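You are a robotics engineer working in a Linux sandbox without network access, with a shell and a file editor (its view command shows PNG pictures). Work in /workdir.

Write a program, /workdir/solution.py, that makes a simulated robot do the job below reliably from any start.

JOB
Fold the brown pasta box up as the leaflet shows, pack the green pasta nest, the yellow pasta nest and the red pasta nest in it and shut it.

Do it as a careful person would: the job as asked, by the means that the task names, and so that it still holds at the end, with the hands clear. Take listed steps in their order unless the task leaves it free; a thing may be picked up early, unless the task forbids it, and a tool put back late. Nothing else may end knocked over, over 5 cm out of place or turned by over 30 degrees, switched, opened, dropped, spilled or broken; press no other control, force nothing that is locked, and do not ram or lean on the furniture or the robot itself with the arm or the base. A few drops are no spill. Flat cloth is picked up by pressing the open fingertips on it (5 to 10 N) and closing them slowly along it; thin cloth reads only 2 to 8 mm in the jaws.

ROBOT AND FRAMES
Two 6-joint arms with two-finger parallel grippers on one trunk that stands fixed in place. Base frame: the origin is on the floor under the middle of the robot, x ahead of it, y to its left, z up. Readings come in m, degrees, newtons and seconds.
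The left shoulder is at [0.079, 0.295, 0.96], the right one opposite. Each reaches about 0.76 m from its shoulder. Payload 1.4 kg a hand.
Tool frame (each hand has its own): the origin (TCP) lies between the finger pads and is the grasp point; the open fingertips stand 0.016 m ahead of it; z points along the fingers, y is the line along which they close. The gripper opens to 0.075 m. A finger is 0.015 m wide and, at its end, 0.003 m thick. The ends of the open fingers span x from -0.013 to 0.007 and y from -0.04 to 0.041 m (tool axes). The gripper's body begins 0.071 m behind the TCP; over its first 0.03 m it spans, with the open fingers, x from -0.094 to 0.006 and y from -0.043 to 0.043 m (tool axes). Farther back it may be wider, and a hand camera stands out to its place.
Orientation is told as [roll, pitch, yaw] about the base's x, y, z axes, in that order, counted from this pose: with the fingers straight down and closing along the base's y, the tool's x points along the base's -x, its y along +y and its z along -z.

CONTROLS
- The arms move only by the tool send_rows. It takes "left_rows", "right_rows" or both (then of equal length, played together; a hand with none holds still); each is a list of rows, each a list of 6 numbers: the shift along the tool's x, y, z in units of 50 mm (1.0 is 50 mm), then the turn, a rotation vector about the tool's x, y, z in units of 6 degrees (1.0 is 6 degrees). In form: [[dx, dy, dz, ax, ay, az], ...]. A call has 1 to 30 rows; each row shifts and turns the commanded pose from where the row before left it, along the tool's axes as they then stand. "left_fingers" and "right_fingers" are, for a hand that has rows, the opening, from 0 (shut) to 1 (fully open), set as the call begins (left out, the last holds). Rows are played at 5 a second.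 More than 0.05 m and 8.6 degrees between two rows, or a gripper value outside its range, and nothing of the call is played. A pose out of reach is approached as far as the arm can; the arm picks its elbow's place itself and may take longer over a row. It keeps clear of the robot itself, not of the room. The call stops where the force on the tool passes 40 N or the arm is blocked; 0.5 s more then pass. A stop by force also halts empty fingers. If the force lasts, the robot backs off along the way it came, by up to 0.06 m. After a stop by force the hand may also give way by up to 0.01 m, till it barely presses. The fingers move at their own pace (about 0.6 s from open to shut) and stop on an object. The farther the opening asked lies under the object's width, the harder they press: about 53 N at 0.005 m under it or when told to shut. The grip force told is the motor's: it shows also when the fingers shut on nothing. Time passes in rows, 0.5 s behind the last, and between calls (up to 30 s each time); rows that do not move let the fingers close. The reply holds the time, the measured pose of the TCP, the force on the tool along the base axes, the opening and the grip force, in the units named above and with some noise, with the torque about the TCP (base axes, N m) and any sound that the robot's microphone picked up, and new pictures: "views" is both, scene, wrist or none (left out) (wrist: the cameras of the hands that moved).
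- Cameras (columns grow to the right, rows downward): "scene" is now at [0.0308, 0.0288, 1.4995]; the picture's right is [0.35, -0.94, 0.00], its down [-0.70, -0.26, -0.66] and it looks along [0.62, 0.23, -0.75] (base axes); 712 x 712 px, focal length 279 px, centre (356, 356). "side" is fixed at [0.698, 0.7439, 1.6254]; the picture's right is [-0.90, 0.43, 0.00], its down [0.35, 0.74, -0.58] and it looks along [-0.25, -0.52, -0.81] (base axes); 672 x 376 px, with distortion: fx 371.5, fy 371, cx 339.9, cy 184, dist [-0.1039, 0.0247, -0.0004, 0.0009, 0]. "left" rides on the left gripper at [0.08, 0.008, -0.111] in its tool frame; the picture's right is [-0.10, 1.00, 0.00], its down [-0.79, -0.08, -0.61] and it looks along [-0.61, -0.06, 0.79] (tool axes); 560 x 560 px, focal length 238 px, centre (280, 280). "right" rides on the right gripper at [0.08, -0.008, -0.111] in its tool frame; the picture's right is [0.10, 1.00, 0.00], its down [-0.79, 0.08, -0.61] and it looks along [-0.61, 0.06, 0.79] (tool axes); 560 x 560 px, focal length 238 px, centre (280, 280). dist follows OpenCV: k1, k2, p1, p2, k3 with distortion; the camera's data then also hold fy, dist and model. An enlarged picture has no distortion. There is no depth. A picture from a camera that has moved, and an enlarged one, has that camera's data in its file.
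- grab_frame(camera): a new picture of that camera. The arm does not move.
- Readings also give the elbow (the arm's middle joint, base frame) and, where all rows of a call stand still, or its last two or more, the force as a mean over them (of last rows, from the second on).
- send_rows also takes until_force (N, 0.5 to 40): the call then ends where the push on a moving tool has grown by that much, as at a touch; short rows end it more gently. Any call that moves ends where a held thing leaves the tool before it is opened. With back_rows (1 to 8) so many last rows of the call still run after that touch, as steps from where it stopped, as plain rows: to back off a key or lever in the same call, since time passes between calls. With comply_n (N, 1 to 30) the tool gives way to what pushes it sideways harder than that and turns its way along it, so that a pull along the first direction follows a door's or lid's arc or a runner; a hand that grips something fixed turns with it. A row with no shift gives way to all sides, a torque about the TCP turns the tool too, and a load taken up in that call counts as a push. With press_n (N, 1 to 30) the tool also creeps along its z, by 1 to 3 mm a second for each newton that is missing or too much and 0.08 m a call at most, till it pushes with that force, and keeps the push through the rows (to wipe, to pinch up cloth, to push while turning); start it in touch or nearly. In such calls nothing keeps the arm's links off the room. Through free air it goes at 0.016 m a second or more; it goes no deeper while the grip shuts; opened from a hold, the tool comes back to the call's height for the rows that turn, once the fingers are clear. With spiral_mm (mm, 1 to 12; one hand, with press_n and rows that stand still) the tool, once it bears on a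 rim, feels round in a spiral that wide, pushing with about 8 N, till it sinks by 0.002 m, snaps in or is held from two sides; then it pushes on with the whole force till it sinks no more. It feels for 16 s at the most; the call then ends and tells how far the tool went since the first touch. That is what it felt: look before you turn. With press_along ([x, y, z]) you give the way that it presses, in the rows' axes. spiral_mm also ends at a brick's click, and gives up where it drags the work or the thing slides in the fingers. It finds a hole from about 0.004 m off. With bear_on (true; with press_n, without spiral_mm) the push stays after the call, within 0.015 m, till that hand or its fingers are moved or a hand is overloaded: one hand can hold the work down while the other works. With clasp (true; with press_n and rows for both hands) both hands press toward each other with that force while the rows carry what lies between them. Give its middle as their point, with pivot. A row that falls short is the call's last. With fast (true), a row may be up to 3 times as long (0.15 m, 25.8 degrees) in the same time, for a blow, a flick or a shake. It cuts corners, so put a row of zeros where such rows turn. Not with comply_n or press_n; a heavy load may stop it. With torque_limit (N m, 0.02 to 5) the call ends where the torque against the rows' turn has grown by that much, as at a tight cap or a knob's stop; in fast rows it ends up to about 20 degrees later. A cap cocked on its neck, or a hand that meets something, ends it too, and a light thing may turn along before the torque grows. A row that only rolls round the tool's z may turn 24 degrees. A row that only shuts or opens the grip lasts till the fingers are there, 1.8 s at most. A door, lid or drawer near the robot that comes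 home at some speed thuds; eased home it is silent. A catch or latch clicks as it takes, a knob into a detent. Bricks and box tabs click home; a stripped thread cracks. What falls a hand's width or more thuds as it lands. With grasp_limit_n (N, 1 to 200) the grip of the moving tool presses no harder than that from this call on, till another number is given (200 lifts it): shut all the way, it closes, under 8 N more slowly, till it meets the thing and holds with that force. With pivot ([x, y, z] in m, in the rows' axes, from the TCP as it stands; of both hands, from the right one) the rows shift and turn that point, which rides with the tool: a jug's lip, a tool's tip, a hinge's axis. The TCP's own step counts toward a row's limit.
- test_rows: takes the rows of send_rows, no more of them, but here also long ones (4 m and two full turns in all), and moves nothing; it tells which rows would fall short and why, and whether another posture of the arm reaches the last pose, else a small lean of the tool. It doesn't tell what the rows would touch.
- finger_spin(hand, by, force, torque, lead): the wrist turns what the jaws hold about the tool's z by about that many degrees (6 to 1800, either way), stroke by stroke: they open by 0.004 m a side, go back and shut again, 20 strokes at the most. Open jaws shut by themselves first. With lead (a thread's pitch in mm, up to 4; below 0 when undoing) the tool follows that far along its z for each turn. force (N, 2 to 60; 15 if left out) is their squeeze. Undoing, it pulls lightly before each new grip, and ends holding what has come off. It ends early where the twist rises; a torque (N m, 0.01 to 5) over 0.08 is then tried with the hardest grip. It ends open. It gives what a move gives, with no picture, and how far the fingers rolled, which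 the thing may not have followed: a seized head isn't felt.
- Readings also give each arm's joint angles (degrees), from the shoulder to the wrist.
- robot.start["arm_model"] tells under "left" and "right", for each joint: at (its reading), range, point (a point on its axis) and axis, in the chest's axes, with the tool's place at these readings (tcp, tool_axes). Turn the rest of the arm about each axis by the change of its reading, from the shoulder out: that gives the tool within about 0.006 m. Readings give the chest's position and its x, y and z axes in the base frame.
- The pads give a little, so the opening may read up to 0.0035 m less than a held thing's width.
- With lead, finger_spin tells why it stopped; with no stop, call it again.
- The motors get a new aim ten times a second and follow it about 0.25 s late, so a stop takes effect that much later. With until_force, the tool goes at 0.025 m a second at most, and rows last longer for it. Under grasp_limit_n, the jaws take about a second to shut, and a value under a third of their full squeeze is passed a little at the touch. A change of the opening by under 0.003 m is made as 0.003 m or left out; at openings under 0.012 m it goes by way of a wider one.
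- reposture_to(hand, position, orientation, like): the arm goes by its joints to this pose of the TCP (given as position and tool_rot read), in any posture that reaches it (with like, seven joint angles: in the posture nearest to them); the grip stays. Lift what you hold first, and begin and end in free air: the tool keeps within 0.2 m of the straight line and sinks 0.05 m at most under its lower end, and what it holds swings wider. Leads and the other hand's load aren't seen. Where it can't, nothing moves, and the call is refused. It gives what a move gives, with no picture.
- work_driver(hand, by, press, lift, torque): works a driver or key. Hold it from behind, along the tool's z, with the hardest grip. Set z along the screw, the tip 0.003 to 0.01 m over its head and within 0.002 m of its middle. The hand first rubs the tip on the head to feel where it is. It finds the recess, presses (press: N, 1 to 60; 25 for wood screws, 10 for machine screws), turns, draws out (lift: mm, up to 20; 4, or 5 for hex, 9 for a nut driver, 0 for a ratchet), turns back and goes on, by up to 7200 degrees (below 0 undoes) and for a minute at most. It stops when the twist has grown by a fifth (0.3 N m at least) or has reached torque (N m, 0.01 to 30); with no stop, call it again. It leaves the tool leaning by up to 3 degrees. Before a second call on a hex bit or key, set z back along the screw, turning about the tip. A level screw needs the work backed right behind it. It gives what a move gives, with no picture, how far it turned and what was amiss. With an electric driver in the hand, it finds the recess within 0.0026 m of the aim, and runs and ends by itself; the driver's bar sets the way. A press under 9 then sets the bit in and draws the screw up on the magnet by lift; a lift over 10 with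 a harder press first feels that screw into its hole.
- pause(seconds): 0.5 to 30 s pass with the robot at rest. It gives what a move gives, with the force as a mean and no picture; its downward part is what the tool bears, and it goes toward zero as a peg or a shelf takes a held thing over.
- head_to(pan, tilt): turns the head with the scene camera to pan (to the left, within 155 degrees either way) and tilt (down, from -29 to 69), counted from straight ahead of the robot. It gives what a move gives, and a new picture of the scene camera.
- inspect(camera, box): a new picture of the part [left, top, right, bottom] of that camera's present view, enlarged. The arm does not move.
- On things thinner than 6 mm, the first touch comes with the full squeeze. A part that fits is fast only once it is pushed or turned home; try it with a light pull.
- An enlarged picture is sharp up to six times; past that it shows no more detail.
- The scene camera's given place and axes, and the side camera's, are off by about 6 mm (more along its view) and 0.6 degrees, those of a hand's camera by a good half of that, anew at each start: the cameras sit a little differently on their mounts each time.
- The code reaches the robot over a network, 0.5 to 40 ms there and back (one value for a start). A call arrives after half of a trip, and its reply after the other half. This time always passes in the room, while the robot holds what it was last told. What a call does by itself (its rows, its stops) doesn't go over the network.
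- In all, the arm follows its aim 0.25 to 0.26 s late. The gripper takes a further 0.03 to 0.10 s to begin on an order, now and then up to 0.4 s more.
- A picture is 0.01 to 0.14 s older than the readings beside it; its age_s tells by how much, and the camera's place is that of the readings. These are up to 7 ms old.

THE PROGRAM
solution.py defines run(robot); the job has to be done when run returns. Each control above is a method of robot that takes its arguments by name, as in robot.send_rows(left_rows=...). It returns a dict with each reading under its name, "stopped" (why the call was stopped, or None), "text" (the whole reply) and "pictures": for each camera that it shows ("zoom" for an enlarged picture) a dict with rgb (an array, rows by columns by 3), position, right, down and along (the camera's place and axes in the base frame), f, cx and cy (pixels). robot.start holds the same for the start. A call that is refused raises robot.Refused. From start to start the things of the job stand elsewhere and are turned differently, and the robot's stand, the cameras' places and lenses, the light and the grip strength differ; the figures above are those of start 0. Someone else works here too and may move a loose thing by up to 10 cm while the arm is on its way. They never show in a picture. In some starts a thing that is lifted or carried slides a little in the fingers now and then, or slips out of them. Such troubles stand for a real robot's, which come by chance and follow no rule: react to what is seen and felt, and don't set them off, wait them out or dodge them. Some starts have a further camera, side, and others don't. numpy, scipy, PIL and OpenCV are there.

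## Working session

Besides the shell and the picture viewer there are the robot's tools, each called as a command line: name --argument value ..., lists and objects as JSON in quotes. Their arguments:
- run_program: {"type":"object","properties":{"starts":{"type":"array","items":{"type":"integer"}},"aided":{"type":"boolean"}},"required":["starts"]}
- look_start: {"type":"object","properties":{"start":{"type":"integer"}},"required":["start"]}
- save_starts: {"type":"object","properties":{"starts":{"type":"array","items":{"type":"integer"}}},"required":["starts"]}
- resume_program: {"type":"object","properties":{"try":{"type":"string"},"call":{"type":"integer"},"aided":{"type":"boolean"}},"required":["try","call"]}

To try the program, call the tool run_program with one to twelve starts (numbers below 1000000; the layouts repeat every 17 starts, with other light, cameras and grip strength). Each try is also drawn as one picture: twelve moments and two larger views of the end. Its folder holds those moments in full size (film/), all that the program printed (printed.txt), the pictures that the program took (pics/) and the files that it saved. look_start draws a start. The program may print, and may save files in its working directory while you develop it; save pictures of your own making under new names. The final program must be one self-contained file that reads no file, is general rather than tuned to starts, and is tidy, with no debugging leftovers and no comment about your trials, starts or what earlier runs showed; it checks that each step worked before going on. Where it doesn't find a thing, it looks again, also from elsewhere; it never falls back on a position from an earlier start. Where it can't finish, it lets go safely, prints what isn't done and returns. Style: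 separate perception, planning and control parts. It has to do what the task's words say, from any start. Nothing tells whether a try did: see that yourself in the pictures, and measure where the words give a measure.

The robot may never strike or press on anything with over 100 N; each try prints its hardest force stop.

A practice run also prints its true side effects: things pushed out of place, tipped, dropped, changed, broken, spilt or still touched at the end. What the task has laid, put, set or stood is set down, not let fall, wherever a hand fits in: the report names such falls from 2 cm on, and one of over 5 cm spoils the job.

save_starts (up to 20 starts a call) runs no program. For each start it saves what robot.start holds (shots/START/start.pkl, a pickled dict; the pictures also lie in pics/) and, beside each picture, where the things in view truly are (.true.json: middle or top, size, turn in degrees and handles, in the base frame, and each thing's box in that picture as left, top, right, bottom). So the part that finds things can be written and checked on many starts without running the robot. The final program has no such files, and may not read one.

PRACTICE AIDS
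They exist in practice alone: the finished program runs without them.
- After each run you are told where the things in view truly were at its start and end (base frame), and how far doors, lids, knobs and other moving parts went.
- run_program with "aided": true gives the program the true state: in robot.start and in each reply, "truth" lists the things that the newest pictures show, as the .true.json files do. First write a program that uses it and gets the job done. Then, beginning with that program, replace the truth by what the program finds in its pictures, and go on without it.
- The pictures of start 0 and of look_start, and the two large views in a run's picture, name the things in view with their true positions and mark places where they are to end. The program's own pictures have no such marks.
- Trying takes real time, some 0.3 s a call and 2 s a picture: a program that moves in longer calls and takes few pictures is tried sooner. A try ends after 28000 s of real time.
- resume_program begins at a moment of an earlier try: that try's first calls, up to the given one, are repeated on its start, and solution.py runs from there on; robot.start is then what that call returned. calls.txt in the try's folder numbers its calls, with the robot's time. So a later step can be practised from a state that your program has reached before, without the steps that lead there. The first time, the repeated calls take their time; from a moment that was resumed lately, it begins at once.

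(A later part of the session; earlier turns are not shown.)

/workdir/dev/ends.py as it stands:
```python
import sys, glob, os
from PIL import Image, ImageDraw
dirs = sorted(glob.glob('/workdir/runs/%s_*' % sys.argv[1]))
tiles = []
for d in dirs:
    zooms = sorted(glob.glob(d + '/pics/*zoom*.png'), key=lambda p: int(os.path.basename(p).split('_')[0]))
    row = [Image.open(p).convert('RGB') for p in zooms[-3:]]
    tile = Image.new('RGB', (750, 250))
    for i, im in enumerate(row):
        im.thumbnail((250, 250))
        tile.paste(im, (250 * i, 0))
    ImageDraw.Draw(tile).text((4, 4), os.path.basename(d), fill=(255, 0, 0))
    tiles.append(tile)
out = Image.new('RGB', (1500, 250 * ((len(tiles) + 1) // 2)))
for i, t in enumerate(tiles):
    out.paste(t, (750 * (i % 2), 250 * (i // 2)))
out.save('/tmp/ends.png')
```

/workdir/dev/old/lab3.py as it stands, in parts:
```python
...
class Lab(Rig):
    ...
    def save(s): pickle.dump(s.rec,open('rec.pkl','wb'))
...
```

run_program --starts '[153,154,155,157,158,159,160,163,168,169]'

```text
start 153: the program ran to its end; ended at 1202 s after 573 calls; force stops 0; side effects: none; picture: runs/114_start153/film.png
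truly, at the start (base frame, m): brown pasta box middle [0.428, 0.175, 0.751], turned 45.0 degrees; green pasta nest middle [0.567, -0.109, 0.771], turned -49.0 degrees; brown pasta box inside top [0.426, 0.176, 0.753], turned 45.0 degrees; yellow pasta nest middle [0.636, -0.05, 0.771], turned 1.0 degrees; red pasta nest middle [0.704, 0.008, 0.771], turned 51.0 degrees; brown pasta box left front ear middle [0.418, 0.021, 0.751], turned to -0.0 degrees (shut 90.0, open 0.0); brown pasta box left back ear middle [0.275, 0.164, 0.751], turned to 0.0 degrees (shut 90.0, open 0.0); brown pasta box left side middle [0.346, 0.093, 0.751], turned to 0.0 degrees (shut 90.0, open 0.0); brown pasta box back wall middle [0.356, 0.246, 0.751], turned to -0.0 degrees (shut 90.0, open 0.0); brown pasta box left lid wing middle [0.212, 0.241, 0.751], turned to 0.0 degrees (shut 90.0, open 0.0); brown pasta box lid middle [0.289, 0.314, 0.751], turned to 0.0 degrees (shut 90.0, open 0.0); brown pasta box front wall middle [0.499, 0.104, 0.751], turned to -0.0 degrees (shut 90.0, open 0.0); brown pasta box wall top middle [0.518, 0.084, 0.751], turned to -0.0 degrees (shut 90.0, open 0.0); brown pasta box inner wall middle [0.537, 0.065, 0.751], turned to 0.0 degrees (shut 90.0, open 0.0); brown pasta box right back ear middle [0.438, 0.327, 0.751], turned to 0.0 degrees (shut 90.0, open 0.0); brown pasta box lid flap middle [0.224, 0.378, 0.751], turned to 0.0 degrees (shut 90.0, open 0.0)
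truly, at the end (base frame, m): brown pasta box middle [0.488, 0.06, 0.751], turned 43.0 degrees; green pasta nest middle [0.531, 0.077, 0.765], turned -51.0 degrees; brown pasta box inside top [0.486, 0.061, 0.753], turned 43.0 degrees; yellow pasta nest middle [0.462, 0.086, 0.765], turned -1.0 degrees; red pasta nest middle [0.466, 0.012, 0.765], turned 52.0 degrees; box leaflet middle [0.534, 0.576, 0.883], turned -62.0 degrees; brown pasta box right back ear middle [0.484, 0.158, 0.776], turned to 89.4 degrees (shut 90.0, open 0.0); brown pasta box back wall middle [0.434, 0.116, 0.776], turned to 87.4 degrees (shut 90.0, open 0.0); brown pasta box left back ear middle [0.39, 0.069, 0.776], turned to 89.6 degrees (shut 90.0, open 0.0); brown pasta box lid middle [0.483, 0.065, 0.799], turned to 93.1 degrees (shut 90.0, open 0.0); brown pasta box right lid wing middle [0.548, 0.123, 0.78], turned to 91.3 degrees (shut 90.0, open 0.0)
truly, parts that move: brown pasta box left front ear turns from 90 (shut) to 0 (open) degrees: -0 at the start, -1.9 to 136.7 on the way, 89.6 at the end; brown pasta box left back ear turns from 90 (shut) to 0 (open) degrees: 0 at the start, -1.9 to 160.9 on the way, 89.6 at the end; brown pasta box left side turns from 90 (shut) to 0 (open) degrees: 0 at the start, 0 to 135.3 on the way, 89.6 at the end; brown pasta box back wall turns from 90 (shut) to 0 (open) degrees: -0 at the start, -0.6 to 90.6 on the way, 87.4 at the end; brown pasta box left lid wing turns from 90 (shut) to 0 (open) degrees: 0 at the start, 0 to 168 on the way, 96.7 at the end; brown pasta box lid turns from 90 (shut) to 0 (open) degrees: 0 at the start, 0 to 95.1 on the way, 93.1 at the end; brown pasta box front wall turns from 90 (shut) to 0 (open) degrees: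 -0 at the start, -3.4 to 93.9 on the way, 89.5 at the end; brown pasta box wall top turns from 90 (shut) to 0 (open) degrees: -0 at the start, -0 to 99.4 on the way, 81.2 at the end
The nests are packed and the box is shut.

start 154: the program ran to its end; ended at 1107 s after 551 calls; force stops 0; side effects: none; picture: runs/114_start154/film.png
truly, at the start (base frame, m): brown pasta box middle [0.357, 0.104, 0.751], turned 45.0 degrees; green pasta nest middle [0.549, -0.174, 0.771], turned -36.0 degrees; brown pasta box inside top [0.356, 0.106, 0.753], turned 45.0 degrees; yellow pasta nest middle [0.602, -0.101, 0.771], turned 14.0 degrees; red pasta nest middle [0.655, -0.029, 0.771], turned 64.0 degrees; brown pasta box left front ear middle [0.348, -0.05, 0.751], turned to -0.0 degrees (shut 90.0, open 0.0); brown pasta box back wall middle [0.286, 0.176, 0.751], turned to -0.0 degrees (shut 90.0, open 0.0); brown pasta box left side middle [0.275, 0.022, 0.751], turned to 0.0 degrees (shut 90.0, open 0.0); brown pasta box left back ear middle [0.204, 0.093, 0.751], turned to 0.0 degrees (shut 90.0, open 0.0); brown pasta box front wall middle [0.428, 0.033, 0.751], turned to -0.0 degrees (shut 90.0, open 0.0); brown pasta box right side middle [0.439, 0.186, 0.751], turned to 0.0 degrees (shut 90.0, open 0.0); brown pasta box right back ear middle [0.368, 0.257, 0.751], turned to 0.0 degrees (shut 90.0, open 0.0); brown pasta box wall top middle [0.447, 0.014, 0.751], turned to -0.0 degrees (shut 90.0, open 0.0); brown pasta box lid middle [0.218, 0.243, 0.751], turned to 0.0 degrees (shut 90.0, open 0.0); brown pasta box inner wall middle [0.467, -0.005, 0.751], turned to 0.0 degrees (shut 90.0, open 0.0); brown pasta box left lid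 wing middle [0.141, 0.171, 0.751], turned to 0.0 degrees (shut 90.0, open 0.0)
truly, at the end (base frame, m): brown pasta box middle [0.482, 0.07, 0.751], turned 40.0 degrees; green pasta nest middle [0.527, 0.085, 0.765], turned -52.0 degrees; brown pasta box inside top [0.481, 0.071, 0.753], turned 40.0 degrees; yellow pasta nest middle [0.457, 0.024, 0.765], turned -3.0 degrees; red pasta nest middle [0.459, 0.1, 0.765], turned 49.0 degrees; box leaflet middle [0.475, 0.461, 0.883], turned -48.0 degrees; brown pasta box right back ear middle [0.485, 0.167, 0.776], turned to 90.5 degrees (shut 90.0, open 0.0); brown pasta box back wall middle [0.432, 0.129, 0.776], turned to 87.8 degrees (shut 90.0, open 0.0); brown pasta box left back ear middle [0.385, 0.084, 0.776], turned to 90.2 degrees (shut 90.0, open 0.0); brown pasta box lid middle [0.477, 0.075, 0.796], turned to 94.8 degrees (shut 90.0, open 0.0); brown pasta box right lid wing middle [0.546, 0.129, 0.778], turned to 88.0 degrees (shut 90.0, open 0.0); brown pasta box right side middle [0.552, 0.128, 0.776], turned to 89.7 degrees (shut 90.0, open 0.0)
truly, parts that move: brown pasta box left front ear turns from 90 (shut) to 0 (open) degrees: -0 at the start, -3.4 to 137.2 on the way, 89.6 at the end; brown pasta box back wall turns from 90 (shut) to 0 (open) degrees: -0 at the start, -0.1 to 90.7 on the way, 87.8 at the end; brown pasta box left side turns from 90 (shut) to 0 (open) degrees: 0 at the start, 0 to 136.1 on the way, 89.5 at the end; brown pasta box left back ear turns from 90 (shut) to 0 (open) degrees: 0 at the start, -3.4 to 164.5 on the way, 90.2 at the end; brown pasta box front wall turns from 90 (shut) to 0 (open) degrees: -0 at the start, -2.7 to 93.8 on the way, 89.5 at the end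; brown pasta box right side turns from 90 (shut) to 0 (open) degrees: 0 at the start, 0 to 136.6 on the way, 89.7 at the end; brown pasta box right back ear turns from 90 (shut) to 0 (open) degrees: 0 at the start, -4.2 to 166.1 on the way, 90.5 at the end; brown pasta box wall top turns from 90 (shut) to 0 (open) degrees: -0 at the start, -0 to 98.3 on the way, 79.9 at the end
The nests are packed and the box is shut.

start 155: the program ran to its end; ended at 1105 s after 542 calls; force stops 0; side effects: none; picture: runs/114_start155/film.png
truly, at the start (base frame, m): brown pasta box middle [0.322, 0.14, 0.751], turned 45.0 degrees; green pasta nest middle [0.501, -0.154, 0.771], turned -46.0 degrees; brown pasta box inside top [0.32, 0.141, 0.753], turned 45.0 degrees; yellow pasta nest middle [0.566, -0.092, 0.771], turned 4.0 degrees; red pasta nest middle [0.631, -0.03, 0.771], turned 54.0 degrees; brown pasta box left front ear middle [0.312, -0.015, 0.751], turned to -0.0 degrees (shut 90.0, open 0.0); brown pasta box back wall middle [0.25, 0.211, 0.751], turned to -0.0 degrees (shut 90.0, open 0.0); brown pasta box left side middle [0.24, 0.058, 0.751], turned to 0.0 degrees (shut 90.0, open 0.0); brown pasta box right side middle [0.403, 0.221, 0.751], turned to 0.0 degrees (shut 90.0, open 0.0); brown pasta box left back ear middle [0.169, 0.129, 0.751], turned to 0.0 degrees (shut 90.0, open 0.0); brown pasta box front wall middle [0.393, 0.068, 0.751], turned to -0.0 degrees (shut 90.0, open 0.0); brown pasta box right back ear middle [0.332, 0.292, 0.751], turned to 0.0 degrees (shut 90.0, open 0.0); brown pasta box wall top middle [0.412, 0.049, 0.751], turned to -0.0 degrees (shut 90.0, open 0.0); brown pasta box lid middle [0.183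, 0.278, 0.751], turned to 0.0 degrees (shut 90.0, open 0.0); brown pasta box inner wall middle [0.431, 0.03, 0.751], turned to 0.0 degrees (shut 90.0, open 0.0); brown pasta box right front ear middle [0.476, 0.149, 0.751], turned to -0.0 degrees (shut 90.0, open 0.0)
truly, at the end (base frame, m): brown pasta box middle [0.479, 0.067, 0.751], turned 46.0 degrees; green pasta nest middle [0.523, 0.085, 0.765], turned -46.0 degrees; brown pasta box inside top [0.478, 0.068, 0.753], turned 46.0 degrees; yellow pasta nest middle [0.458, 0.018, 0.765], turned 3.0 degrees; red pasta nest middle [0.452, 0.091, 0.765], turned 52.0 degrees; box leaflet middle [0.425, 0.497, 0.883], turned -39.0 degrees; brown pasta box right back ear middle [0.471, 0.164, 0.776], turned to 91.1 degrees (shut 90.0, open 0.0); brown pasta box back wall middle [0.423, 0.121, 0.776], turned to 87.6 degrees (shut 90.0, open 0.0); brown pasta box left back ear middle [0.382, 0.071, 0.776], turned to 91.3 degrees (shut 90.0, open 0.0); brown pasta box right lid wing middle [0.536, 0.132, 0.779], turned to 92.6 degrees (shut 90.0, open 0.0); brown pasta box lid middle [0.474, 0.072, 0.797], turned to 94.0 degrees (shut 90.0, open 0.0); brown pasta box right side middle [0.542, 0.133, 0.776], turned to 89.7 degrees (shut 90.0, open 0.0)
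truly, parts that move: brown pasta box left front ear turns from 90 (shut) to 0 (open) degrees: -0 at the start, -3.1 to 137 on the way, 89.6 at the end; brown pasta box back wall turns from 90 (shut) to 0 (open) degrees: -0 at the start, -0.1 to 90.7 on the way, 87.6 at the end; brown pasta box left side turns from 90 (shut) to 0 (open) degrees: 0 at the start, 0 to 136 on the way, 89.2 at the end; brown pasta box right side turns from 90 (shut) to 0 (open) degrees: 0 at the start, 0 to 136.7 on the way, 89.7 at the end; brown pasta box left back ear turns from 90 (shut) to 0 (open) degrees: 0 at the start, -3 to 162.3 on the way, 91.3 at the end; brown pasta box front wall turns from 90 (shut) to 0 (open) degrees: -0 at the start, -0 to 94 on the way, 89.5 at the end; brown pasta box right back ear turns from 90 (shut) to 0 (open) degrees: 0 at the start, -4.4 to 157.4 on the way, 91.1 at the end; brown pasta box wall top turns from 90 (shut) to 0 (open) degrees: -0 at the start, -0 to 98.5 on the way, 80.8 at the end
The nests are packed and the box is shut.

start 157: the program ran to its end; ended at 1256 s after 607 calls; force stops 0; side effects: none; picture: runs/114_start157/film.png
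truly, at the start (base frame, m): brown pasta box middle [0.476, 0.171, 0.751], turned 0.0 degrees; green pasta nest middle [0.359, -0.146, 0.771], turned -85.0 degrees; brown pasta box inside top [0.476, 0.173, 0.753], turned 0.0 degrees; yellow pasta nest middle [0.448, -0.137, 0.771], turned -35.0 degrees; red pasta nest middle [0.538, -0.129, 0.771], turned 15.0 degrees; brown pasta box left side middle [0.36, 0.171, 0.751], turned to 0.0 degrees (shut 90.0, open 0.0); brown pasta box left front ear middle [0.36, 0.069, 0.751], turned to -0.0 degrees (shut 90.0, open 0.0); brown pasta box left back ear middle [0.361, 0.272, 0.751], turned to 0.0 degrees (shut 90.0, open 0.0); brown pasta box front wall middle [0.476, 0.071, 0.751], turned to -0.0 degrees (shut 90.0, open 0.0); brown pasta box wall top middle [0.476, 0.043, 0.751], turned to -0.0 degrees (shut 90.0, open 0.0); brown pasta box back wall middle [0.476, 0.272, 0.751], turned to -0.0 degrees (shut 90.0, open 0.0); brown pasta box left lid wing middle [0.371, 0.371, 0.751], turned to 0.0 degrees (shut 90.0, open 0.0); brown pasta box inner wall middle [0.476, 0.016, 0.751], turned to 0.0 degrees (shut 90.0, open 0.0); brown pasta box lid middle [0.476, 0.368, 0.751], turned to 0.0 degrees (shut 90.0, open 0.0); brown pasta box right side middle [0.592, 0.171, 0.751], turned to 0.0 degrees (shut 90.0, open 0.0); brown pasta box right front ear middle [0.592, 0.069, 0.751], turned to -0.0 degrees (shut 90.0, open 0.0)
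truly, at the end (base frame, m): brown pasta box middle [0.506, 0.103, 0.751], turned 32.0 degrees; green pasta nest middle [0.552, 0.114, 0.765], turned -115.0 degrees; brown pasta box inside top [0.505, 0.104, 0.753], turned 32.0 degrees; yellow pasta nest middle [0.475, 0.064, 0.765], turned -63.0 degrees; red pasta nest middle [0.485, 0.135, 0.765], turned -17.0 degrees; brown pasta box back wall middle [0.465, 0.169, 0.776], turned to 87.6 degrees (shut 90.0, open 0.0); brown pasta box left back ear middle [0.412, 0.131, 0.776], turned to 90.1 degrees (shut 90.0, open 0.0); brown pasta box right back ear middle [0.522, 0.199, 0.776], turned to 90.5 degrees (shut 90.0, open 0.0); pasta board middle [0.448, -0.137, 0.754], turned -85.0 degrees; brown pasta box lid middle [0.502, 0.109, 0.796], turned to 94.9 degrees (shut 90.0, open 0.0); brown pasta box left lid wing middle [0.43, 0.062, 0.778], turned to 93.9 degrees (shut 90.0, open 0.0); brown pasta box right lid wing middle [0.577, 0.152, 0.778], turned to 90.8 degrees (shut 90.0, open 0.0); brown pasta box left side middle [0.428, 0.055, 0.776], turned to 89.7 degrees (shut 90.0, open 0.0); brown pasta box right side middle [0.584, 0.151, 0.776], turned to 89.7 degrees (shut 90.0, open 0.0)
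truly, parts that move: brown pasta box left side turns from 90 (shut) to 0 (open) degrees: 0 at the start, 0 to 134.2 on the way, 89.7 at the end; brown pasta box left front ear turns from 90 (shut) to 0 (open) degrees: -0 at the start, -0.2 to 133.1 on the way, 89.6 at the end; brown pasta box left back ear turns from 90 (shut) to 0 (open) degrees: 0 at the start, -0.2 to 161.5 on the way, 90.1 at the end; brown pasta box front wall turns from 90 (shut) to 0 (open) degrees: -0 at the start, -0 to 93.8 on the way, 89.5 at the end; brown pasta box wall top turns from 90 (shut) to 0 (open) degrees: -0 at the start, -0 to 98.9 on the way, 80.6 at the end; brown pasta box back wall turns from 90 (shut) to 0 (open) degrees: -0 at the start, -0.1 to 90.6 on the way, 87.6 at the end; brown pasta box left lid wing turns from 90 (shut) to 0 (open) degrees: 0 at the start, 0 to 163.7 on the way, 93.9 at the end; brown pasta box inner wall turns from 90 (shut) to 0 (open) degrees: 0 at the start, -0.9 to 107.7 on the way, 98.4 at the end
The nests are packed and the box is shut.

start 158: the program ran to its end; ended at 1068 s after 534 calls; force stops 0; side effects: none; picture: runs/114_start158/film.png
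truly, at the start (base frame, m): brown pasta box middle [0.357, 0.104, 0.751], turned 45.0 degrees; green pasta nest middle [0.534, -0.176, 0.771], turned -40.0 degrees; brown pasta box inside top [0.356, 0.105, 0.753], turned 45.0 degrees; yellow pasta nest middle [0.591, -0.107, 0.771], turned 10.0 degrees; red pasta nest middle [0.648, -0.037, 0.771], turned 60.0 degrees; brown pasta box back wall middle [0.286, 0.175, 0.751], turned to -0.0 degrees (shut 90.0, open 0.0); brown pasta box left side middle [0.275, 0.022, 0.751], turned to 0.0 degrees (shut 90.0, open 0.0); brown pasta box left back ear middle [0.204, 0.093, 0.751], turned to 0.0 degrees (shut 90.0, open 0.0); brown pasta box front wall middle [0.428, 0.033, 0.751], turned to -0.0 degrees (shut 90.0, open 0.0); brown pasta box right side middle [0.439, 0.186, 0.751], turned to 0.0 degrees (shut 90.0, open 0.0); brown pasta box left front ear middle [0.348, -0.05, 0.751], turned to -0.0 degrees (shut 90.0, open 0.0); brown pasta box wall top middle [0.448, 0.014, 0.751], turned to -0.0 degrees (shut 90.0, open 0.0); brown pasta box right back ear middle [0.368, 0.257, 0.751], turned to 0.0 degrees (shut 90.0, open 0.0); brown pasta box lid middle [0.218, 0.243, 0.751], turned to 0.0 degrees (shut 90.0, open 0.0); brown pasta box inner wall middle [0.467, -0.006, 0.751], turned to 0.0 degrees (shut 90.0, open 0.0); brown pasta box left lid wing middle [0.141, 0.171, 0.751], turned to 0.0 degrees (shut 90.0, open 0.0)
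truly, at the end (base frame, m): brown pasta box middle [0.486, 0.065, 0.751], turned 45.0 degrees; green pasta nest middle [0.457, 0.088, 0.765], turned -40.0 degrees; brown pasta box inside top [0.485, 0.066, 0.753], turned 45.0 degrees; yellow pasta nest middle [0.467, 0.019, 0.765], turned 8.0 degrees; red pasta nest middle [0.526, 0.079, 0.765], turned 96.0 degrees; box leaflet middle [0.49, 0.466, 0.883], turned -45.0 degrees; brown pasta box right back ear middle [0.48, 0.162, 0.776], turned to 90.5 degrees (shut 90.0, open 0.0); brown pasta box back wall middle [0.431, 0.12, 0.776], turned to 87.6 degrees (shut 90.0, open 0.0); brown pasta box left back ear middle [0.388, 0.071, 0.776], turned to 90.2 degrees (shut 90.0, open 0.0); brown pasta box lid middle [0.481, 0.07, 0.796], turned to 95.0 degrees (shut 90.0, open 0.0); brown pasta box right lid wing middle [0.543, 0.129, 0.778], turned to 92.8 degrees (shut 90.0, open 0.0); brown pasta box right side middle [0.551, 0.13, 0.776], turned to 89.7 degrees (shut 90.0, open 0.0)
truly, parts that move: brown pasta box back wall turns from 90 (shut) to 0 (open) degrees: -0 at the start, -0.1 to 90.7 on the way, 87.6 at the end; brown pasta box left side turns from 90 (shut) to 0 (open) degrees: 0 at the start, 0 to 136.6 on the way, 89.2 at the end; brown pasta box left back ear turns from 90 (shut) to 0 (open) degrees: 0 at the start, -4.4 to 157.8 on the way, 90.2 at the end; brown pasta box front wall turns from 90 (shut) to 0 (open) degrees: -0 at the start, -0 to 93.9 on the way, 89.5 at the end; brown pasta box right side turns from 90 (shut) to 0 (open) degrees: 0 at the start, 0 to 137.2 on the way, 89.7 at the end; brown pasta box left front ear turns from 90 (shut) to 0 (open) degrees: -0 at the start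, -4.4 to 135.5 on the way, 89.6 at the end; brown pasta box wall top turns from 90 (shut) to 0 (open) degrees: -0 at the start, -0 to 98.5 on the way, 80 at the end; brown pasta box right back ear turns from 90 (shut) to 0 (open) degrees: 0 at the start, -5.6 to 166.6 on the way, 90.5 at the end
The nests are packed and the box is shut.

start 159: the program ran to its end; ended at 1171 s after 568 calls; force stops 0; side effects: none; picture: runs/114_start159/film.png
truly, at the start (base frame, m): brown pasta box middle [0.428, 0.104, 0.751], turned 45.0 degrees; green pasta nest middle [0.578, -0.204, 0.771], turned -48.0 degrees; brown pasta box inside top [0.426, 0.106, 0.753], turned 45.0 degrees; yellow pasta nest middle [0.644, -0.143, 0.771], turned 2.0 degrees; red pasta nest middle [0.711, -0.083, 0.771], turned 52.0 degrees; brown pasta box left back ear middle [0.275, 0.093, 0.751], turned to 0.0 degrees (shut 90.0, open 0.0); brown pasta box back wall middle [0.356, 0.176, 0.751], turned to -0.0 degrees (shut 90.0, open 0.0); brown pasta box left lid wing middle [0.212, 0.171, 0.751], turned to 0.0 degrees (shut 90.0, open 0.0); brown pasta box left side middle [0.346, 0.023, 0.751], turned to 0.0 degrees (shut 90.0, open 0.0); brown pasta box lid middle [0.289, 0.243, 0.751], turned to 0.0 degrees (shut 90.0, open 0.0); brown pasta box left front ear middle [0.418, -0.05, 0.751], turned to -0.0 degrees (shut 90.0, open 0.0); brown pasta box right back ear middle [0.438, 0.257, 0.751], turned to 0.0 degrees (shut 90.0, open 0.0); brown pasta box lid flap middle [0.224, 0.307, 0.751], turned to 0.0 degrees (shut 90.0, open 0.0); brown pasta box right lid wing middle [0.361, 0.32, 0.751], turned to 0.0 degrees (shut 90.0, open 0.0); brown pasta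 box right side middle [0.509, 0.186, 0.751], turned to 0.0 degrees (shut 90.0, open 0.0); brown pasta box front wall middle [0.499, 0.033, 0.751], turned to -0.0 degrees (shut 90.0, open 0.0)
truly, at the end (base frame, m): brown pasta box middle [0.479, 0.075, 0.751], turned 46.0 degrees; green pasta nest middle [0.522, 0.094, 0.765], turned -47.0 degrees; brown pasta box inside top [0.478, 0.076, 0.753], turned 46.0 degrees; yellow pasta nest middle [0.452, 0.097, 0.765], turned 4.0 degrees; red pasta nest middle [0.461, 0.028, 0.765], turned 51.0 degrees; box leaflet middle [0.501, 0.494, 0.883], turned -40.0 degrees; brown pasta box right back ear middle [0.471, 0.171, 0.776], turned to 91.8 degrees (shut 90.0, open 0.0); brown pasta box back wall middle [0.423, 0.128, 0.776], turned to 88.4 degrees (shut 90.0, open 0.0); brown pasta box left back ear middle [0.383, 0.077, 0.776], turned to 93.4 degrees (shut 90.0, open 0.0); brown pasta box lid middle [0.475, 0.079, 0.796], turned to 94.3 degrees (shut 90.0, open 0.0); brown pasta box right lid wing middle [0.536, 0.141, 0.778], turned to 89.8 degrees (shut 90.0, open 0.0); brown pasta box right side middle [0.542, 0.141, 0.776], turned to 89.7 degrees (shut 90.0, open 0.0)
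truly, parts that move: brown pasta box left back ear turns from 90 (shut) to 0 (open) degrees: 0 at the start, -4.3 to 166.8 on the way, 93.4 at the end; brown pasta box back wall turns from 90 (shut) to 0 (open) degrees: -0 at the start, -0.1 to 90.8 on the way, 88.4 at the end; brown pasta box left lid wing turns from 90 (shut) to 0 (open) degrees: 0 at the start, 0 to 163.4 on the way, 94.5 at the end; brown pasta box left side turns from 90 (shut) to 0 (open) degrees: 0 at the start, 0 to 136.6 on the way, 89.8 at the end; brown pasta box lid turns from 90 (shut) to 0 (open) degrees: 0 at the start, 0 to 95 on the way, 94.3 at the end; brown pasta box left front ear turns from 90 (shut) to 0 (open) degrees: -0 at the start, -4.4 to 135.4 on the way, 89.6 at the end; brown pasta box right back ear turns from 90 (shut) to 0 (open) degrees: 0 at the start, -7.1 to 167.8 on the way, 91.8 at the end; brown pasta box lid flap turns from 90 (shut) to 0 (open) degrees: 0 at the start, 0 to 112.3 on the way, 85.6 at the end
The nests are packed and the box is shut.

start 160: the program ran to its end; ended at 1120 s after 534 calls; force stops 0; side effects: none; picture: runs/114_start160/film.png
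truly, at the start (base frame, m): brown pasta box middle [0.463, 0.14, 0.751], turned 45.0 degrees; green pasta nest middle [0.604, -0.176, 0.771], turned -36.0 degrees; brown pasta box inside top [0.462, 0.141, 0.753], turned 45.0 degrees; yellow pasta nest middle [0.657, -0.103, 0.771], turned 14.0 degrees; red pasta nest middle [0.711, -0.03, 0.771], turned 64.0 degrees; brown pasta box left back ear middle [0.31, 0.129, 0.751], turned to 0.0 degrees (shut 90.0, open 0.0); brown pasta box left lid wing middle [0.247, 0.206, 0.751], turned to 0.0 degrees (shut 90.0, open 0.0); brown pasta box left front ear middle [0.454, -0.014, 0.751], turned to -0.0 degrees (shut 90.0, open 0.0); brown pasta box back wall middle [0.392, 0.211, 0.751], turned to -0.0 degrees (shut 90.0, open 0.0); brown pasta box left side middle [0.381, 0.058, 0.751], turned to 0.0 degrees (shut 90.0, open 0.0); brown pasta box lid middle [0.324, 0.278, 0.751], turned to 0.0 degrees (shut 90.0, open 0.0); brown pasta box lid flap middle [0.26, 0.343, 0.751], turned to 0.0 degrees (shut 90.0, open 0.0); brown pasta box right back ear middle [0.474, 0.292, 0.751], turned to 0.0 degrees (shut 90.0, open 0.0); brown pasta box right lid wing middle [0.396, 0.355, 0.751], turned to 0.0 degrees (shut 90.0, open 0.0); brown pasta box front wall middle [0.534, 0.068, 0.751], turned to -0.0 degrees (shut 90.0, open 0.0); brown pasta box right side middle [0.545, 0.222, 0.751], turned to 0.0 degrees (shut 90.0, open 0.0)
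truly, at the end (base frame, m): brown pasta box middle [0.475, 0.11, 0.751], turned 42.0 degrees; green pasta nest middle [0.447, 0.064, 0.765], turned -49.0 degrees; brown pasta box inside top [0.474, 0.112, 0.753], turned 42.0 degrees; yellow pasta nest middle [0.448, 0.14, 0.765], turned -2.0 degrees; red pasta nest middle [0.517, 0.128, 0.765], turned 47.0 degrees; box leaflet middle [0.594, 0.485, 0.883], turned -41.0 degrees; brown pasta box right back ear middle [0.474, 0.208, 0.776], turned to 90.4 degrees (shut 90.0, open 0.0); brown pasta box back wall middle [0.423, 0.168, 0.776], turned to 87.8 degrees (shut 90.0, open 0.0); brown pasta box left back ear middle [0.378, 0.122, 0.776], turned to 90.4 degrees (shut 90.0, open 0.0); brown pasta box lid middle [0.47, 0.116, 0.796], turned to 94.9 degrees (shut 90.0, open 0.0); brown pasta box right lid wing middle [0.536, 0.172, 0.778], turned to 92.0 degrees (shut 90.0, open 0.0); brown pasta box right side middle [0.543, 0.172, 0.776], turned to 89.7 degrees (shut 90.0, open 0.0); brown pasta box left lid wing middle [0.408, 0.057, 0.778], turned to 94.3 degrees (shut 90.0, open 0.0); brown pasta box left side middle [0.407, 0.049, 0.776], turned to 89.7 degrees (shut 90.0, open 0.0)
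truly, parts that move: brown pasta box left back ear turns from 90 (shut) to 0 (open) degrees: 0 at the start, -2.6 to 160.8 on the way, 90.4 at the end; brown pasta box left lid wing turns from 90 (shut) to 0 (open) degrees: 0 at the start, 0 to 163.9 on the way, 94.3 at the end; brown pasta box left front ear turns from 90 (shut) to 0 (open) degrees: -0 at the start, -2.6 to 135.4 on the way, 89.6 at the end; brown pasta box back wall turns from 90 (shut) to 0 (open) degrees: -0 at the start, -0.3 to 90.7 on the way, 87.8 at the end; brown pasta box left side turns from 90 (shut) to 0 (open) degrees: 0 at the start, 0 to 135.7 on the way, 89.7 at the end; brown pasta box lid turns from 90 (shut) to 0 (open) degrees: 0 at the start, 0 to 94.9 on the way, 94.9 at the end; brown pasta box lid flap turns from 90 (shut) to 0 (open) degrees: 0 at the start, 0 to 111.4 on the way, 84.9 at the end; brown pasta box right back ear turns from 90 (shut) to 0 (open) degrees: 0 at the start, -5.5 to 166.2 on the way, 90.4 at the end
The nests are packed and the box is shut.

start 163: the program ran to its end; ended at 1039 s after 501 calls; force stops 0; side effects: none; picture: runs/114_start163/film.png
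truly, at the start (base frame, m): brown pasta box middle [0.463, 0.069, 0.751], turned 45.0 degrees; green pasta nest middle [0.593, -0.255, 0.771], turned -46.0 degrees; brown pasta box inside top [0.462, 0.07, 0.753], turned 45.0 degrees; yellow pasta nest middle [0.658, -0.192, 0.771], turned 4.0 degrees; red pasta nest middle [0.723, -0.13, 0.771], turned 54.0 degrees; brown pasta box left back ear middle [0.31, 0.058, 0.751], turned to 0.0 degrees (shut 90.0, open 0.0); brown pasta box left lid wing middle [0.248, 0.135, 0.751], turned to 0.0 degrees (shut 90.0, open 0.0); brown pasta box back wall middle [0.392, 0.14, 0.751], turned to -0.0 degrees (shut 90.0, open 0.0); brown pasta box left side middle [0.381, -0.013, 0.751], turned to 0.0 degrees (shut 90.0, open 0.0); brown pasta box lid middle [0.324, 0.208, 0.751], turned to 0.0 degrees (shut 90.0, open 0.0); brown pasta box lid flap middle [0.26, 0.272, 0.751], turned to 0.0 degrees (shut 90.0, open 0.0); brown pasta box right back ear middle [0.474, 0.221, 0.751], turned to 0.0 degrees (shut 90.0, open 0.0); brown pasta box right lid wing middle [0.396, 0.284, 0.751], turned to 0.0 degrees (shut 90.0, open 0.0); brown pasta box left front ear middle [0.454, -0.085, 0.751], turned to -0.0 degrees (shut 90.0, open 0.0); brown pasta box front wall middle [0.534, -0.002, 0.751], turned to -0.0 degrees (shut 90.0, open 0.0); brown pasta box right side middle [0.545, 0.151, 0.751], turned to 0.0 degrees (shut 90.0, open 0.0)
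truly, at the end (base frame, m): brown pasta box middle [0.505, 0.04, 0.751], turned 45.0 degrees; green pasta nest middle [0.473, 0.065, 0.765], turned -45.0 degrees; brown pasta box inside top [0.504, 0.041, 0.753], turned 45.0 degrees; yellow pasta nest middle [0.48, -0.006, 0.765], turned 4.0 degrees; red pasta nest middle [0.547, 0.062, 0.765], turned 52.0 degrees; box leaflet middle [0.574, 0.435, 0.883], turned -43.0 degrees; brown pasta box right back ear middle [0.499, 0.137, 0.776], turned to 90.6 degrees (shut 90.0, open 0.0); brown pasta box back wall middle [0.45, 0.095, 0.776], turned to 87.6 degrees (shut 90.0, open 0.0)
truly, parts that move: brown pasta box left back ear turns from 90 (shut) to 0 (open) degrees: 0 at the start, -3.6 to 155.9 on the way, 90.2 at the end; brown pasta box left lid wing turns from 90 (shut) to 0 (open) degrees: 0 at the start, 0 to 160.7 on the way, 92.9 at the end; brown pasta box back wall turns from 90 (shut) to 0 (open) degrees: -0 at the start, -0.4 to 90.6 on the way, 87.6 at the end; brown pasta box left side turns from 90 (shut) to 0 (open) degrees: 0 at the start, 0 to 136.3 on the way, 90.2 at the end; brown pasta box lid turns from 90 (shut) to 0 (open) degrees: 0 at the start, 0 to 95.1 on the way, 95 at the end; brown pasta box lid flap turns from 90 (shut) to 0 (open) degrees: 0 at the start, 0 to 110 on the way, 84.7 at the end; brown pasta box right back ear turns from 90 (shut) to 0 (open) degrees: 0 at the start, -5.9 to 158.7 on the way, 90.6 at the end; brown pasta box right lid wing turns from 90 (shut) to 0 (open) degrees: 0 at the start, 0 to 158.9 on the way, 90.9 at the end
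The nests are packed and the box is shut.

start 168: the program ran to its end; ended at 1116 s after 526 calls; force stops 0; side effects: none; picture: runs/114_start168/film.png
truly, at the start (base frame, m): brown pasta box middle [0.476, 0.171, 0.751], turned 0.0 degrees; green pasta nest middle [0.41, -0.125, 0.771], turned -90.0 degrees; brown pasta box inside top [0.476, 0.173, 0.753], turned 0.0 degrees; yellow pasta nest middle [0.5, -0.125, 0.771], turned -40.0 degrees; red pasta nest middle [0.59, -0.125, 0.771], turned 10.0 degrees; brown pasta box left side middle [0.36, 0.171, 0.751], turned to 0.0 degrees (shut 90.0, open 0.0); brown pasta box left back ear middle [0.361, 0.271, 0.751], turned to 0.0 degrees (shut 90.0, open 0.0); brown pasta box left front ear middle [0.36, 0.069, 0.751], turned to -0.0 degrees (shut 90.0, open 0.0); brown pasta box back wall middle [0.476, 0.272, 0.751], turned to -0.0 degrees (shut 90.0, open 0.0); brown pasta box left lid wing middle [0.371, 0.371, 0.751], turned to 0.0 degrees (shut 90.0, open 0.0); brown pasta box front wall middle [0.476, 0.07, 0.751], turned to -0.0 degrees (shut 90.0, open 0.0); brown pasta box wall top middle [0.476, 0.043, 0.751], turned to -0.0 degrees (shut 90.0, open 0.0); brown pasta box lid middle [0.476, 0.367, 0.751], turned to 0.0 degrees (shut 90.0, open 0.0); brown pasta box inner wall middle [0.476, 0.016, 0.751], turned to 0.0 degrees (shut 90.0, open 0.0); brown pasta box right side middle [0.592, 0.171, 0.751], turned to 0.0 degrees (shut 90.0, open 0.0); brown pasta box right back ear middle [0.592, 0.271, 0.751], turned to 0.0 degrees (shut 90.0, open 0.0)
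truly, at the end (base frame, m): brown pasta box middle [0.532, 0.097, 0.751], turned 33.0 degrees; green pasta nest middle [0.578, 0.109, 0.765], turned -120.0 degrees; brown pasta box inside top [0.531, 0.099, 0.753], turned 33.0 degrees; yellow pasta nest middle [0.501, 0.057, 0.765], turned -68.0 degrees; red pasta nest middle [0.51, 0.13, 0.765], turned -17.0 degrees; brown pasta box back wall middle [0.49, 0.163, 0.776], turned to 87.6 degrees (shut 90.0, open 0.0); brown pasta box left back ear middle [0.438, 0.124, 0.776], turned to 89.9 degrees (shut 90.0, open 0.0); brown pasta box right back ear middle [0.546, 0.194, 0.776], turned to 89.6 degrees (shut 90.0, open 0.0); pasta board middle [0.5, -0.125, 0.754], turned -90.0 degrees; brown pasta box lid middle [0.528, 0.103, 0.796], turned to 95.0 degrees (shut 90.0, open 0.0)
truly, parts that move: brown pasta box left side turns from 90 (shut) to 0 (open) degrees: 0 at the start, 0 to 135.1 on the way, 89.4 at the end; brown pasta box left back ear turns from 90 (shut) to 0 (open) degrees: 0 at the start, -1.6 to 166.7 on the way, 89.9 at the end; brown pasta box left front ear turns from 90 (shut) to 0 (open) degrees: -0 at the start, -1.7 to 136.4 on the way, 89.6 at the end; brown pasta box back wall turns from 90 (shut) to 0 (open) degrees: -0 at the start, -0.1 to 90.6 on the way, 87.6 at the end; brown pasta box left lid wing turns from 90 (shut) to 0 (open) degrees: 0 at the start, 0 to 166.8 on the way, 96.3 at the end; brown pasta box front wall turns from 90 (shut) to 0 (open) degrees: -0 at the start, -0 to 93.1 on the way, 89.5 at the end; brown pasta box wall top turns from 90 (shut) to 0 (open) degrees: -0 at the start, -0 to 100.5 on the way, 80.6 at the end; brown pasta box lid turns from 90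 (shut) to 0 (open) degrees: 0 at the start, -0.1 to 95 on the way, 95 at the end
The nests are packed and the box is shut.

start 169: the program ran to its end; ended at 1267 s after 604 calls; force stops 0; side effects: none; picture: runs/114_start169/film.png
truly, at the start (base frame, m): brown pasta box middle [0.428, 0.175, 0.751], turned 45.0 degrees; green pasta nest middle [0.596, -0.133, 0.771], turned -42.0 degrees; brown pasta box inside top [0.426, 0.176, 0.753], turned 45.0 degrees; yellow pasta nest middle [0.657, -0.066, 0.771], turned 8.0 degrees; red pasta nest middle [0.717, 0.001, 0.771], turned 58.0 degrees; brown pasta box left front ear middle [0.418, 0.021, 0.751], turned to -0.0 degrees (shut 90.0, open 0.0); brown pasta box left back ear middle [0.275, 0.164, 0.751], turned to 0.0 degrees (shut 90.0, open 0.0); brown pasta box left side middle [0.346, 0.093, 0.751], turned to 0.0 degrees (shut 90.0, open 0.0); brown pasta box back wall middle [0.356, 0.246, 0.751], turned to -0.0 degrees (shut 90.0, open 0.0); brown pasta box left lid wing middle [0.212, 0.241, 0.751], turned to 0.0 degrees (shut 90.0, open 0.0); brown pasta box lid middle [0.289, 0.314, 0.751], turned to 0.0 degrees (shut 90.0, open 0.0); brown pasta box front wall middle [0.499, 0.104, 0.751], turned to -0.0 degrees (shut 90.0, open 0.0); brown pasta box wall top middle [0.518, 0.084, 0.751], turned to -0.0 degrees (shut 90.0, open 0.0); brown pasta box inner wall middle [0.537, 0.065, 0.751], turned to 0.0 degrees (shut 90.0, open 0.0); brown pasta box right back ear middle [0.438, 0.327, 0.751], turned to 0.0 degrees (shut 90.0, open 0.0); brown pasta box right side middle [0.509, 0.257, 0.751], turned to 0.0 degrees (shut 90.0, open 0.0)
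truly, at the end (base frame, m): brown pasta box middle [0.484, 0.059, 0.751], turned 41.0 degrees; brown pasta box inside top [0.483, 0.06, 0.753], turned 41.0 degrees; yellow pasta nest middle [0.461, 0.089, 0.765], turned 8.0 degrees; red pasta nest middle [0.463, 0.014, 0.765], turned 50.0 degrees; box leaflet middle [0.523, 0.543, 0.883], turned -41.0 degrees; brown pasta box back wall middle [0.434, 0.117, 0.776], turned to 88.6 degrees (shut 90.0, open 0.0); brown pasta box left back ear middle [0.387, 0.071, 0.776], turned to 89.5 degrees (shut 90.0, open 0.0); brown pasta box lid middle [0.48, 0.063, 0.796], turned to 94.1 degrees (shut 90.0, open 0.0); brown pasta box right lid wing middle [0.547, 0.119, 0.778], turned to 90.9 degrees (shut 90.0, open 0.0); brown pasta box right side middle [0.554, 0.119, 0.776], turned to 89.6 degrees (shut 90.0, open 0.0)
truly, parts that move: brown pasta box left front ear turns from 90 (shut) to 0 (open) degrees: -0 at the start, -3 to 138.6 on the way, 89.6 at the end; brown pasta box left back ear turns from 90 (shut) to 0 (open) degrees: 0 at the start, -3 to 163.4 on the way, 89.5 at the end; brown pasta box left side turns from 90 (shut) to 0 (open) degrees: 0 at the start, 0 to 136 on the way, 89.5 at the end; brown pasta box back wall turns from 90 (shut) to 0 (open) degrees: -0 at the start, -0.4 to 90.8 on the way, 88.6 at the end; brown pasta box left lid wing turns from 90 (shut) to 0 (open) degrees: 0 at the start, 0 to 161 on the way, 92.7 at the end; brown pasta box lid turns from 90 (shut) to 0 (open) degrees: 0 at the start, 0 to 94.5 on the way, 94.1 at the end; brown pasta box front wall turns from 90 (shut) to 0 (open) degrees: -0 at the start, -0 to 94.1 on the way, 89.5 at the end; brown pasta box wall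 top turns from 90 (shut) to 0 (open) degrees: -0 at the start, -0 to 98.4 on the way, 82.2 at the end
The nests are packed and the box is shut.
```

```bash
cd /workdir; python dev/ends.py 114; md5sum solution.py; ls runs/114_start169 runs/114_start169/film; ls runs/114_start169/pics | tail -25; cat runs/114_start*/printed.txt
```

```text
364874d381830ed8e89e86aff3d5c063  solution.py
runs/114_start169:
calls.txt
film
film.png
pics
printed.txt
solution.py

runs/114_start169/film:
00_0s.png
01_39s.png
02_89s.png
03_136s.png
04_198s.png
05_283s.png
06_420s.png
07_586s.png
08_805s.png
09_939s.png
10_1110s.png
11_1267s.png
589_zoom.png
590_zoom.json
590_zoom.png
591_zoom.json
591_zoom.png
593_zoom.json
593_zoom.png
606_right.json
606_right.png
623_zoom.json
623_zoom.png
624_zoom.json
624_zoom.png
625_zoom.json
625_zoom.png
627_zoom.json
627_zoom.png
640_right.json
640_right.png
657_zoom.json
657_zoom.png
658_zoom.json
658_zoom.png
659_zoom.json
659_zoom.png
The nests are packed and the box is shut.
The nests are packed and the box is shut.
The nests are packed and the box is shut.
The nests are packed and the box is shut.
The nests are packed and the box is shut.
The nests are packed and the box is shut.
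The nests are packed and the box is shut.
The nests are packed and the box is shut.
The nests are packed and the box is shut.
The nests are packed and the box is shut.
```

View /tmp/ends.png

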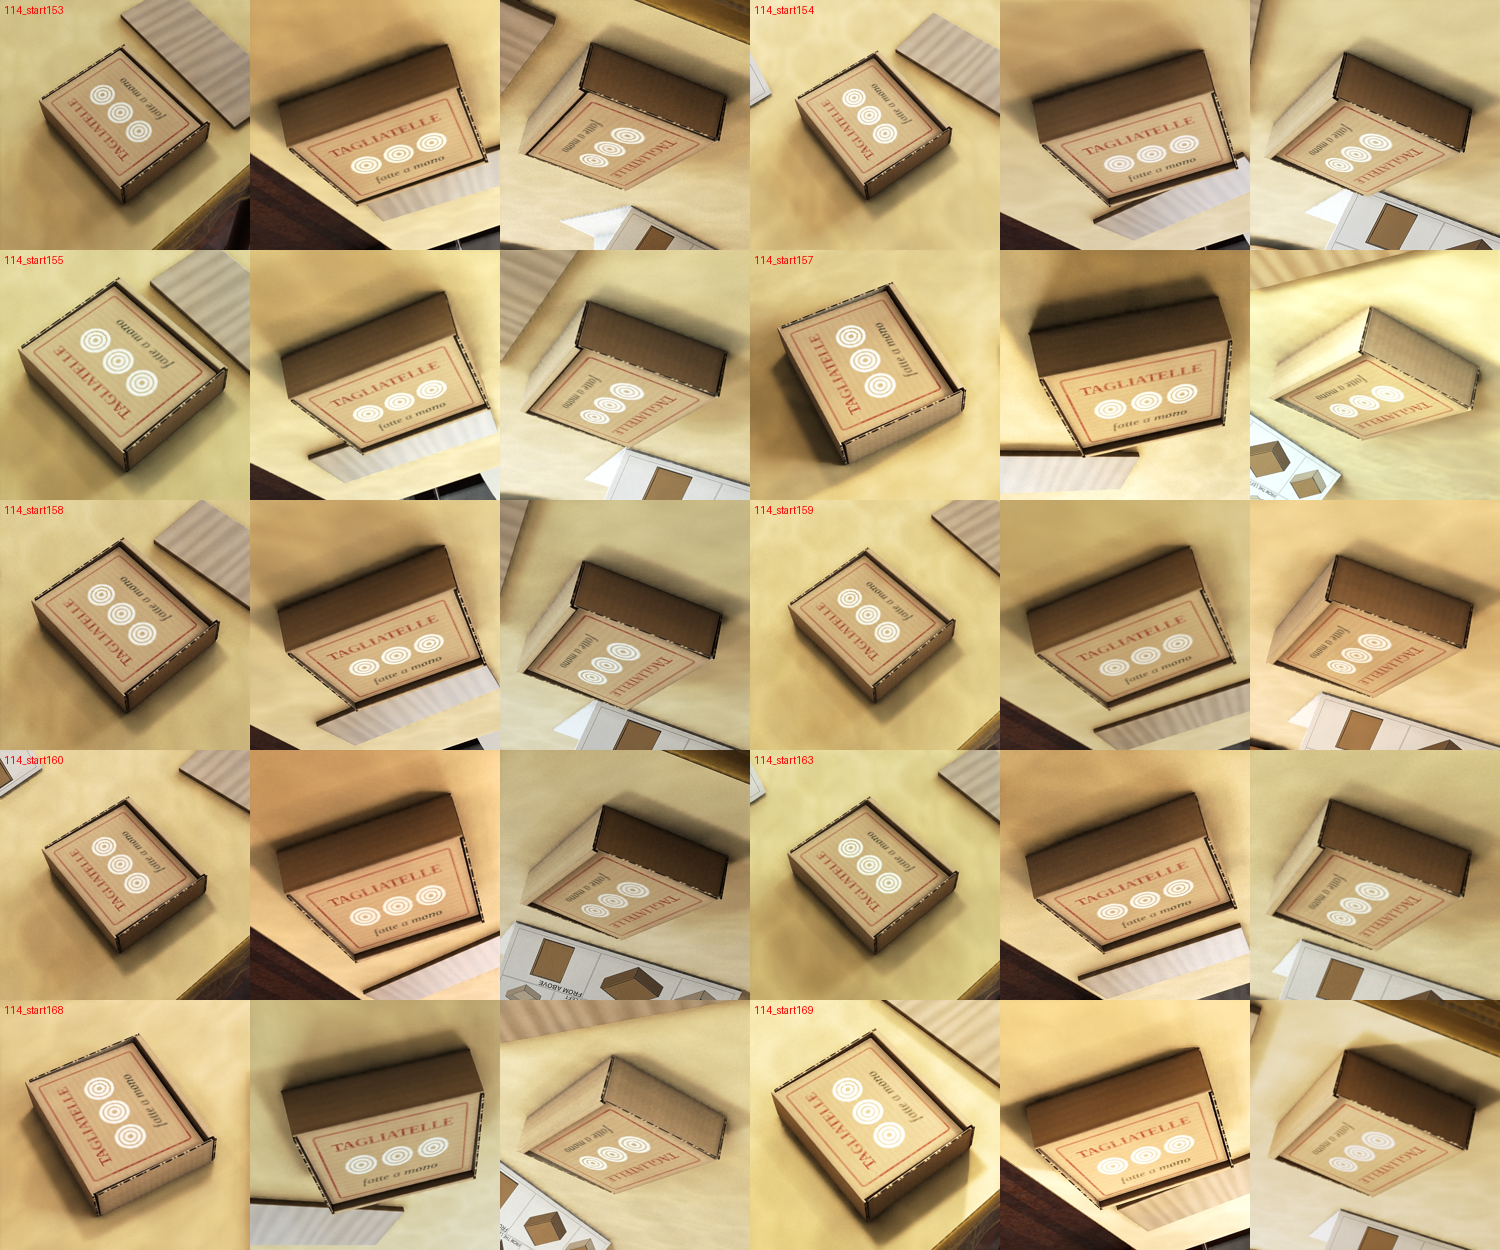

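View /workdir/runs/114_start169/film.png

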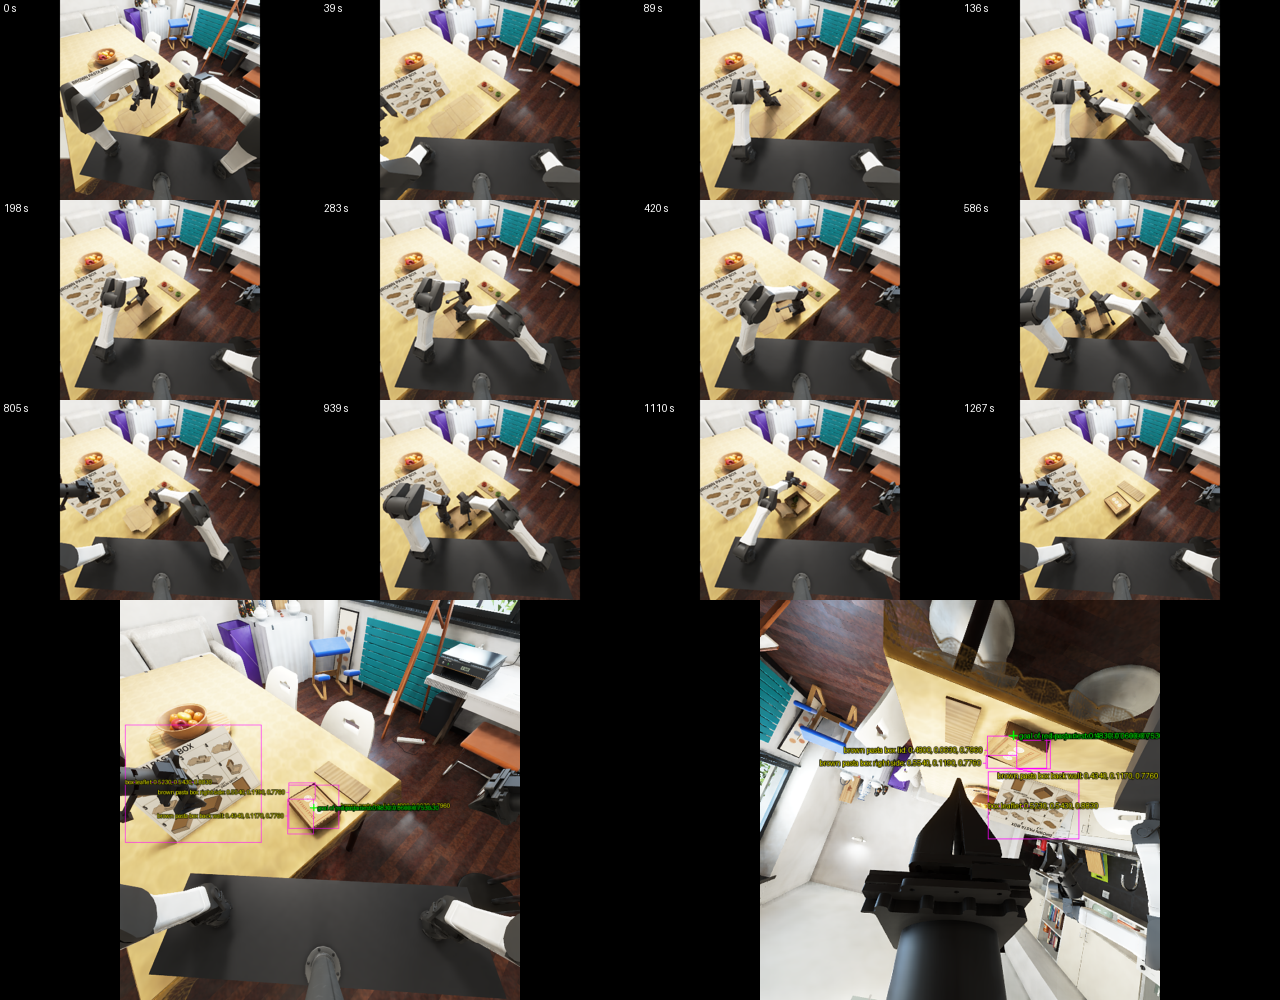

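```bash
cd /workdir && python - <<'E'
from PIL import Image, ImageDraw
n=['589_zoom','590_zoom','591_zoom','593_zoom','606_right','623_zoom','624_zoom','625_zoom','627_zoom','640_right']
im=Image.new('RGB',(1500,600))
for i,k in enumerate(n):
    p=Image.open(f'runs/114_start169/pics/{k}.png').convert('RGB').resize((300,300)); ImageDraw.Draw(p).text((4,4),k,fill='red'); im.paste(p,(300*(i%5),300*(i//5)))
im.save('/tmp/in169.png')
E
cmp solution.py runs/114_start169/solution.py && echo same-as-tested
```

```text
same-as-tested
```

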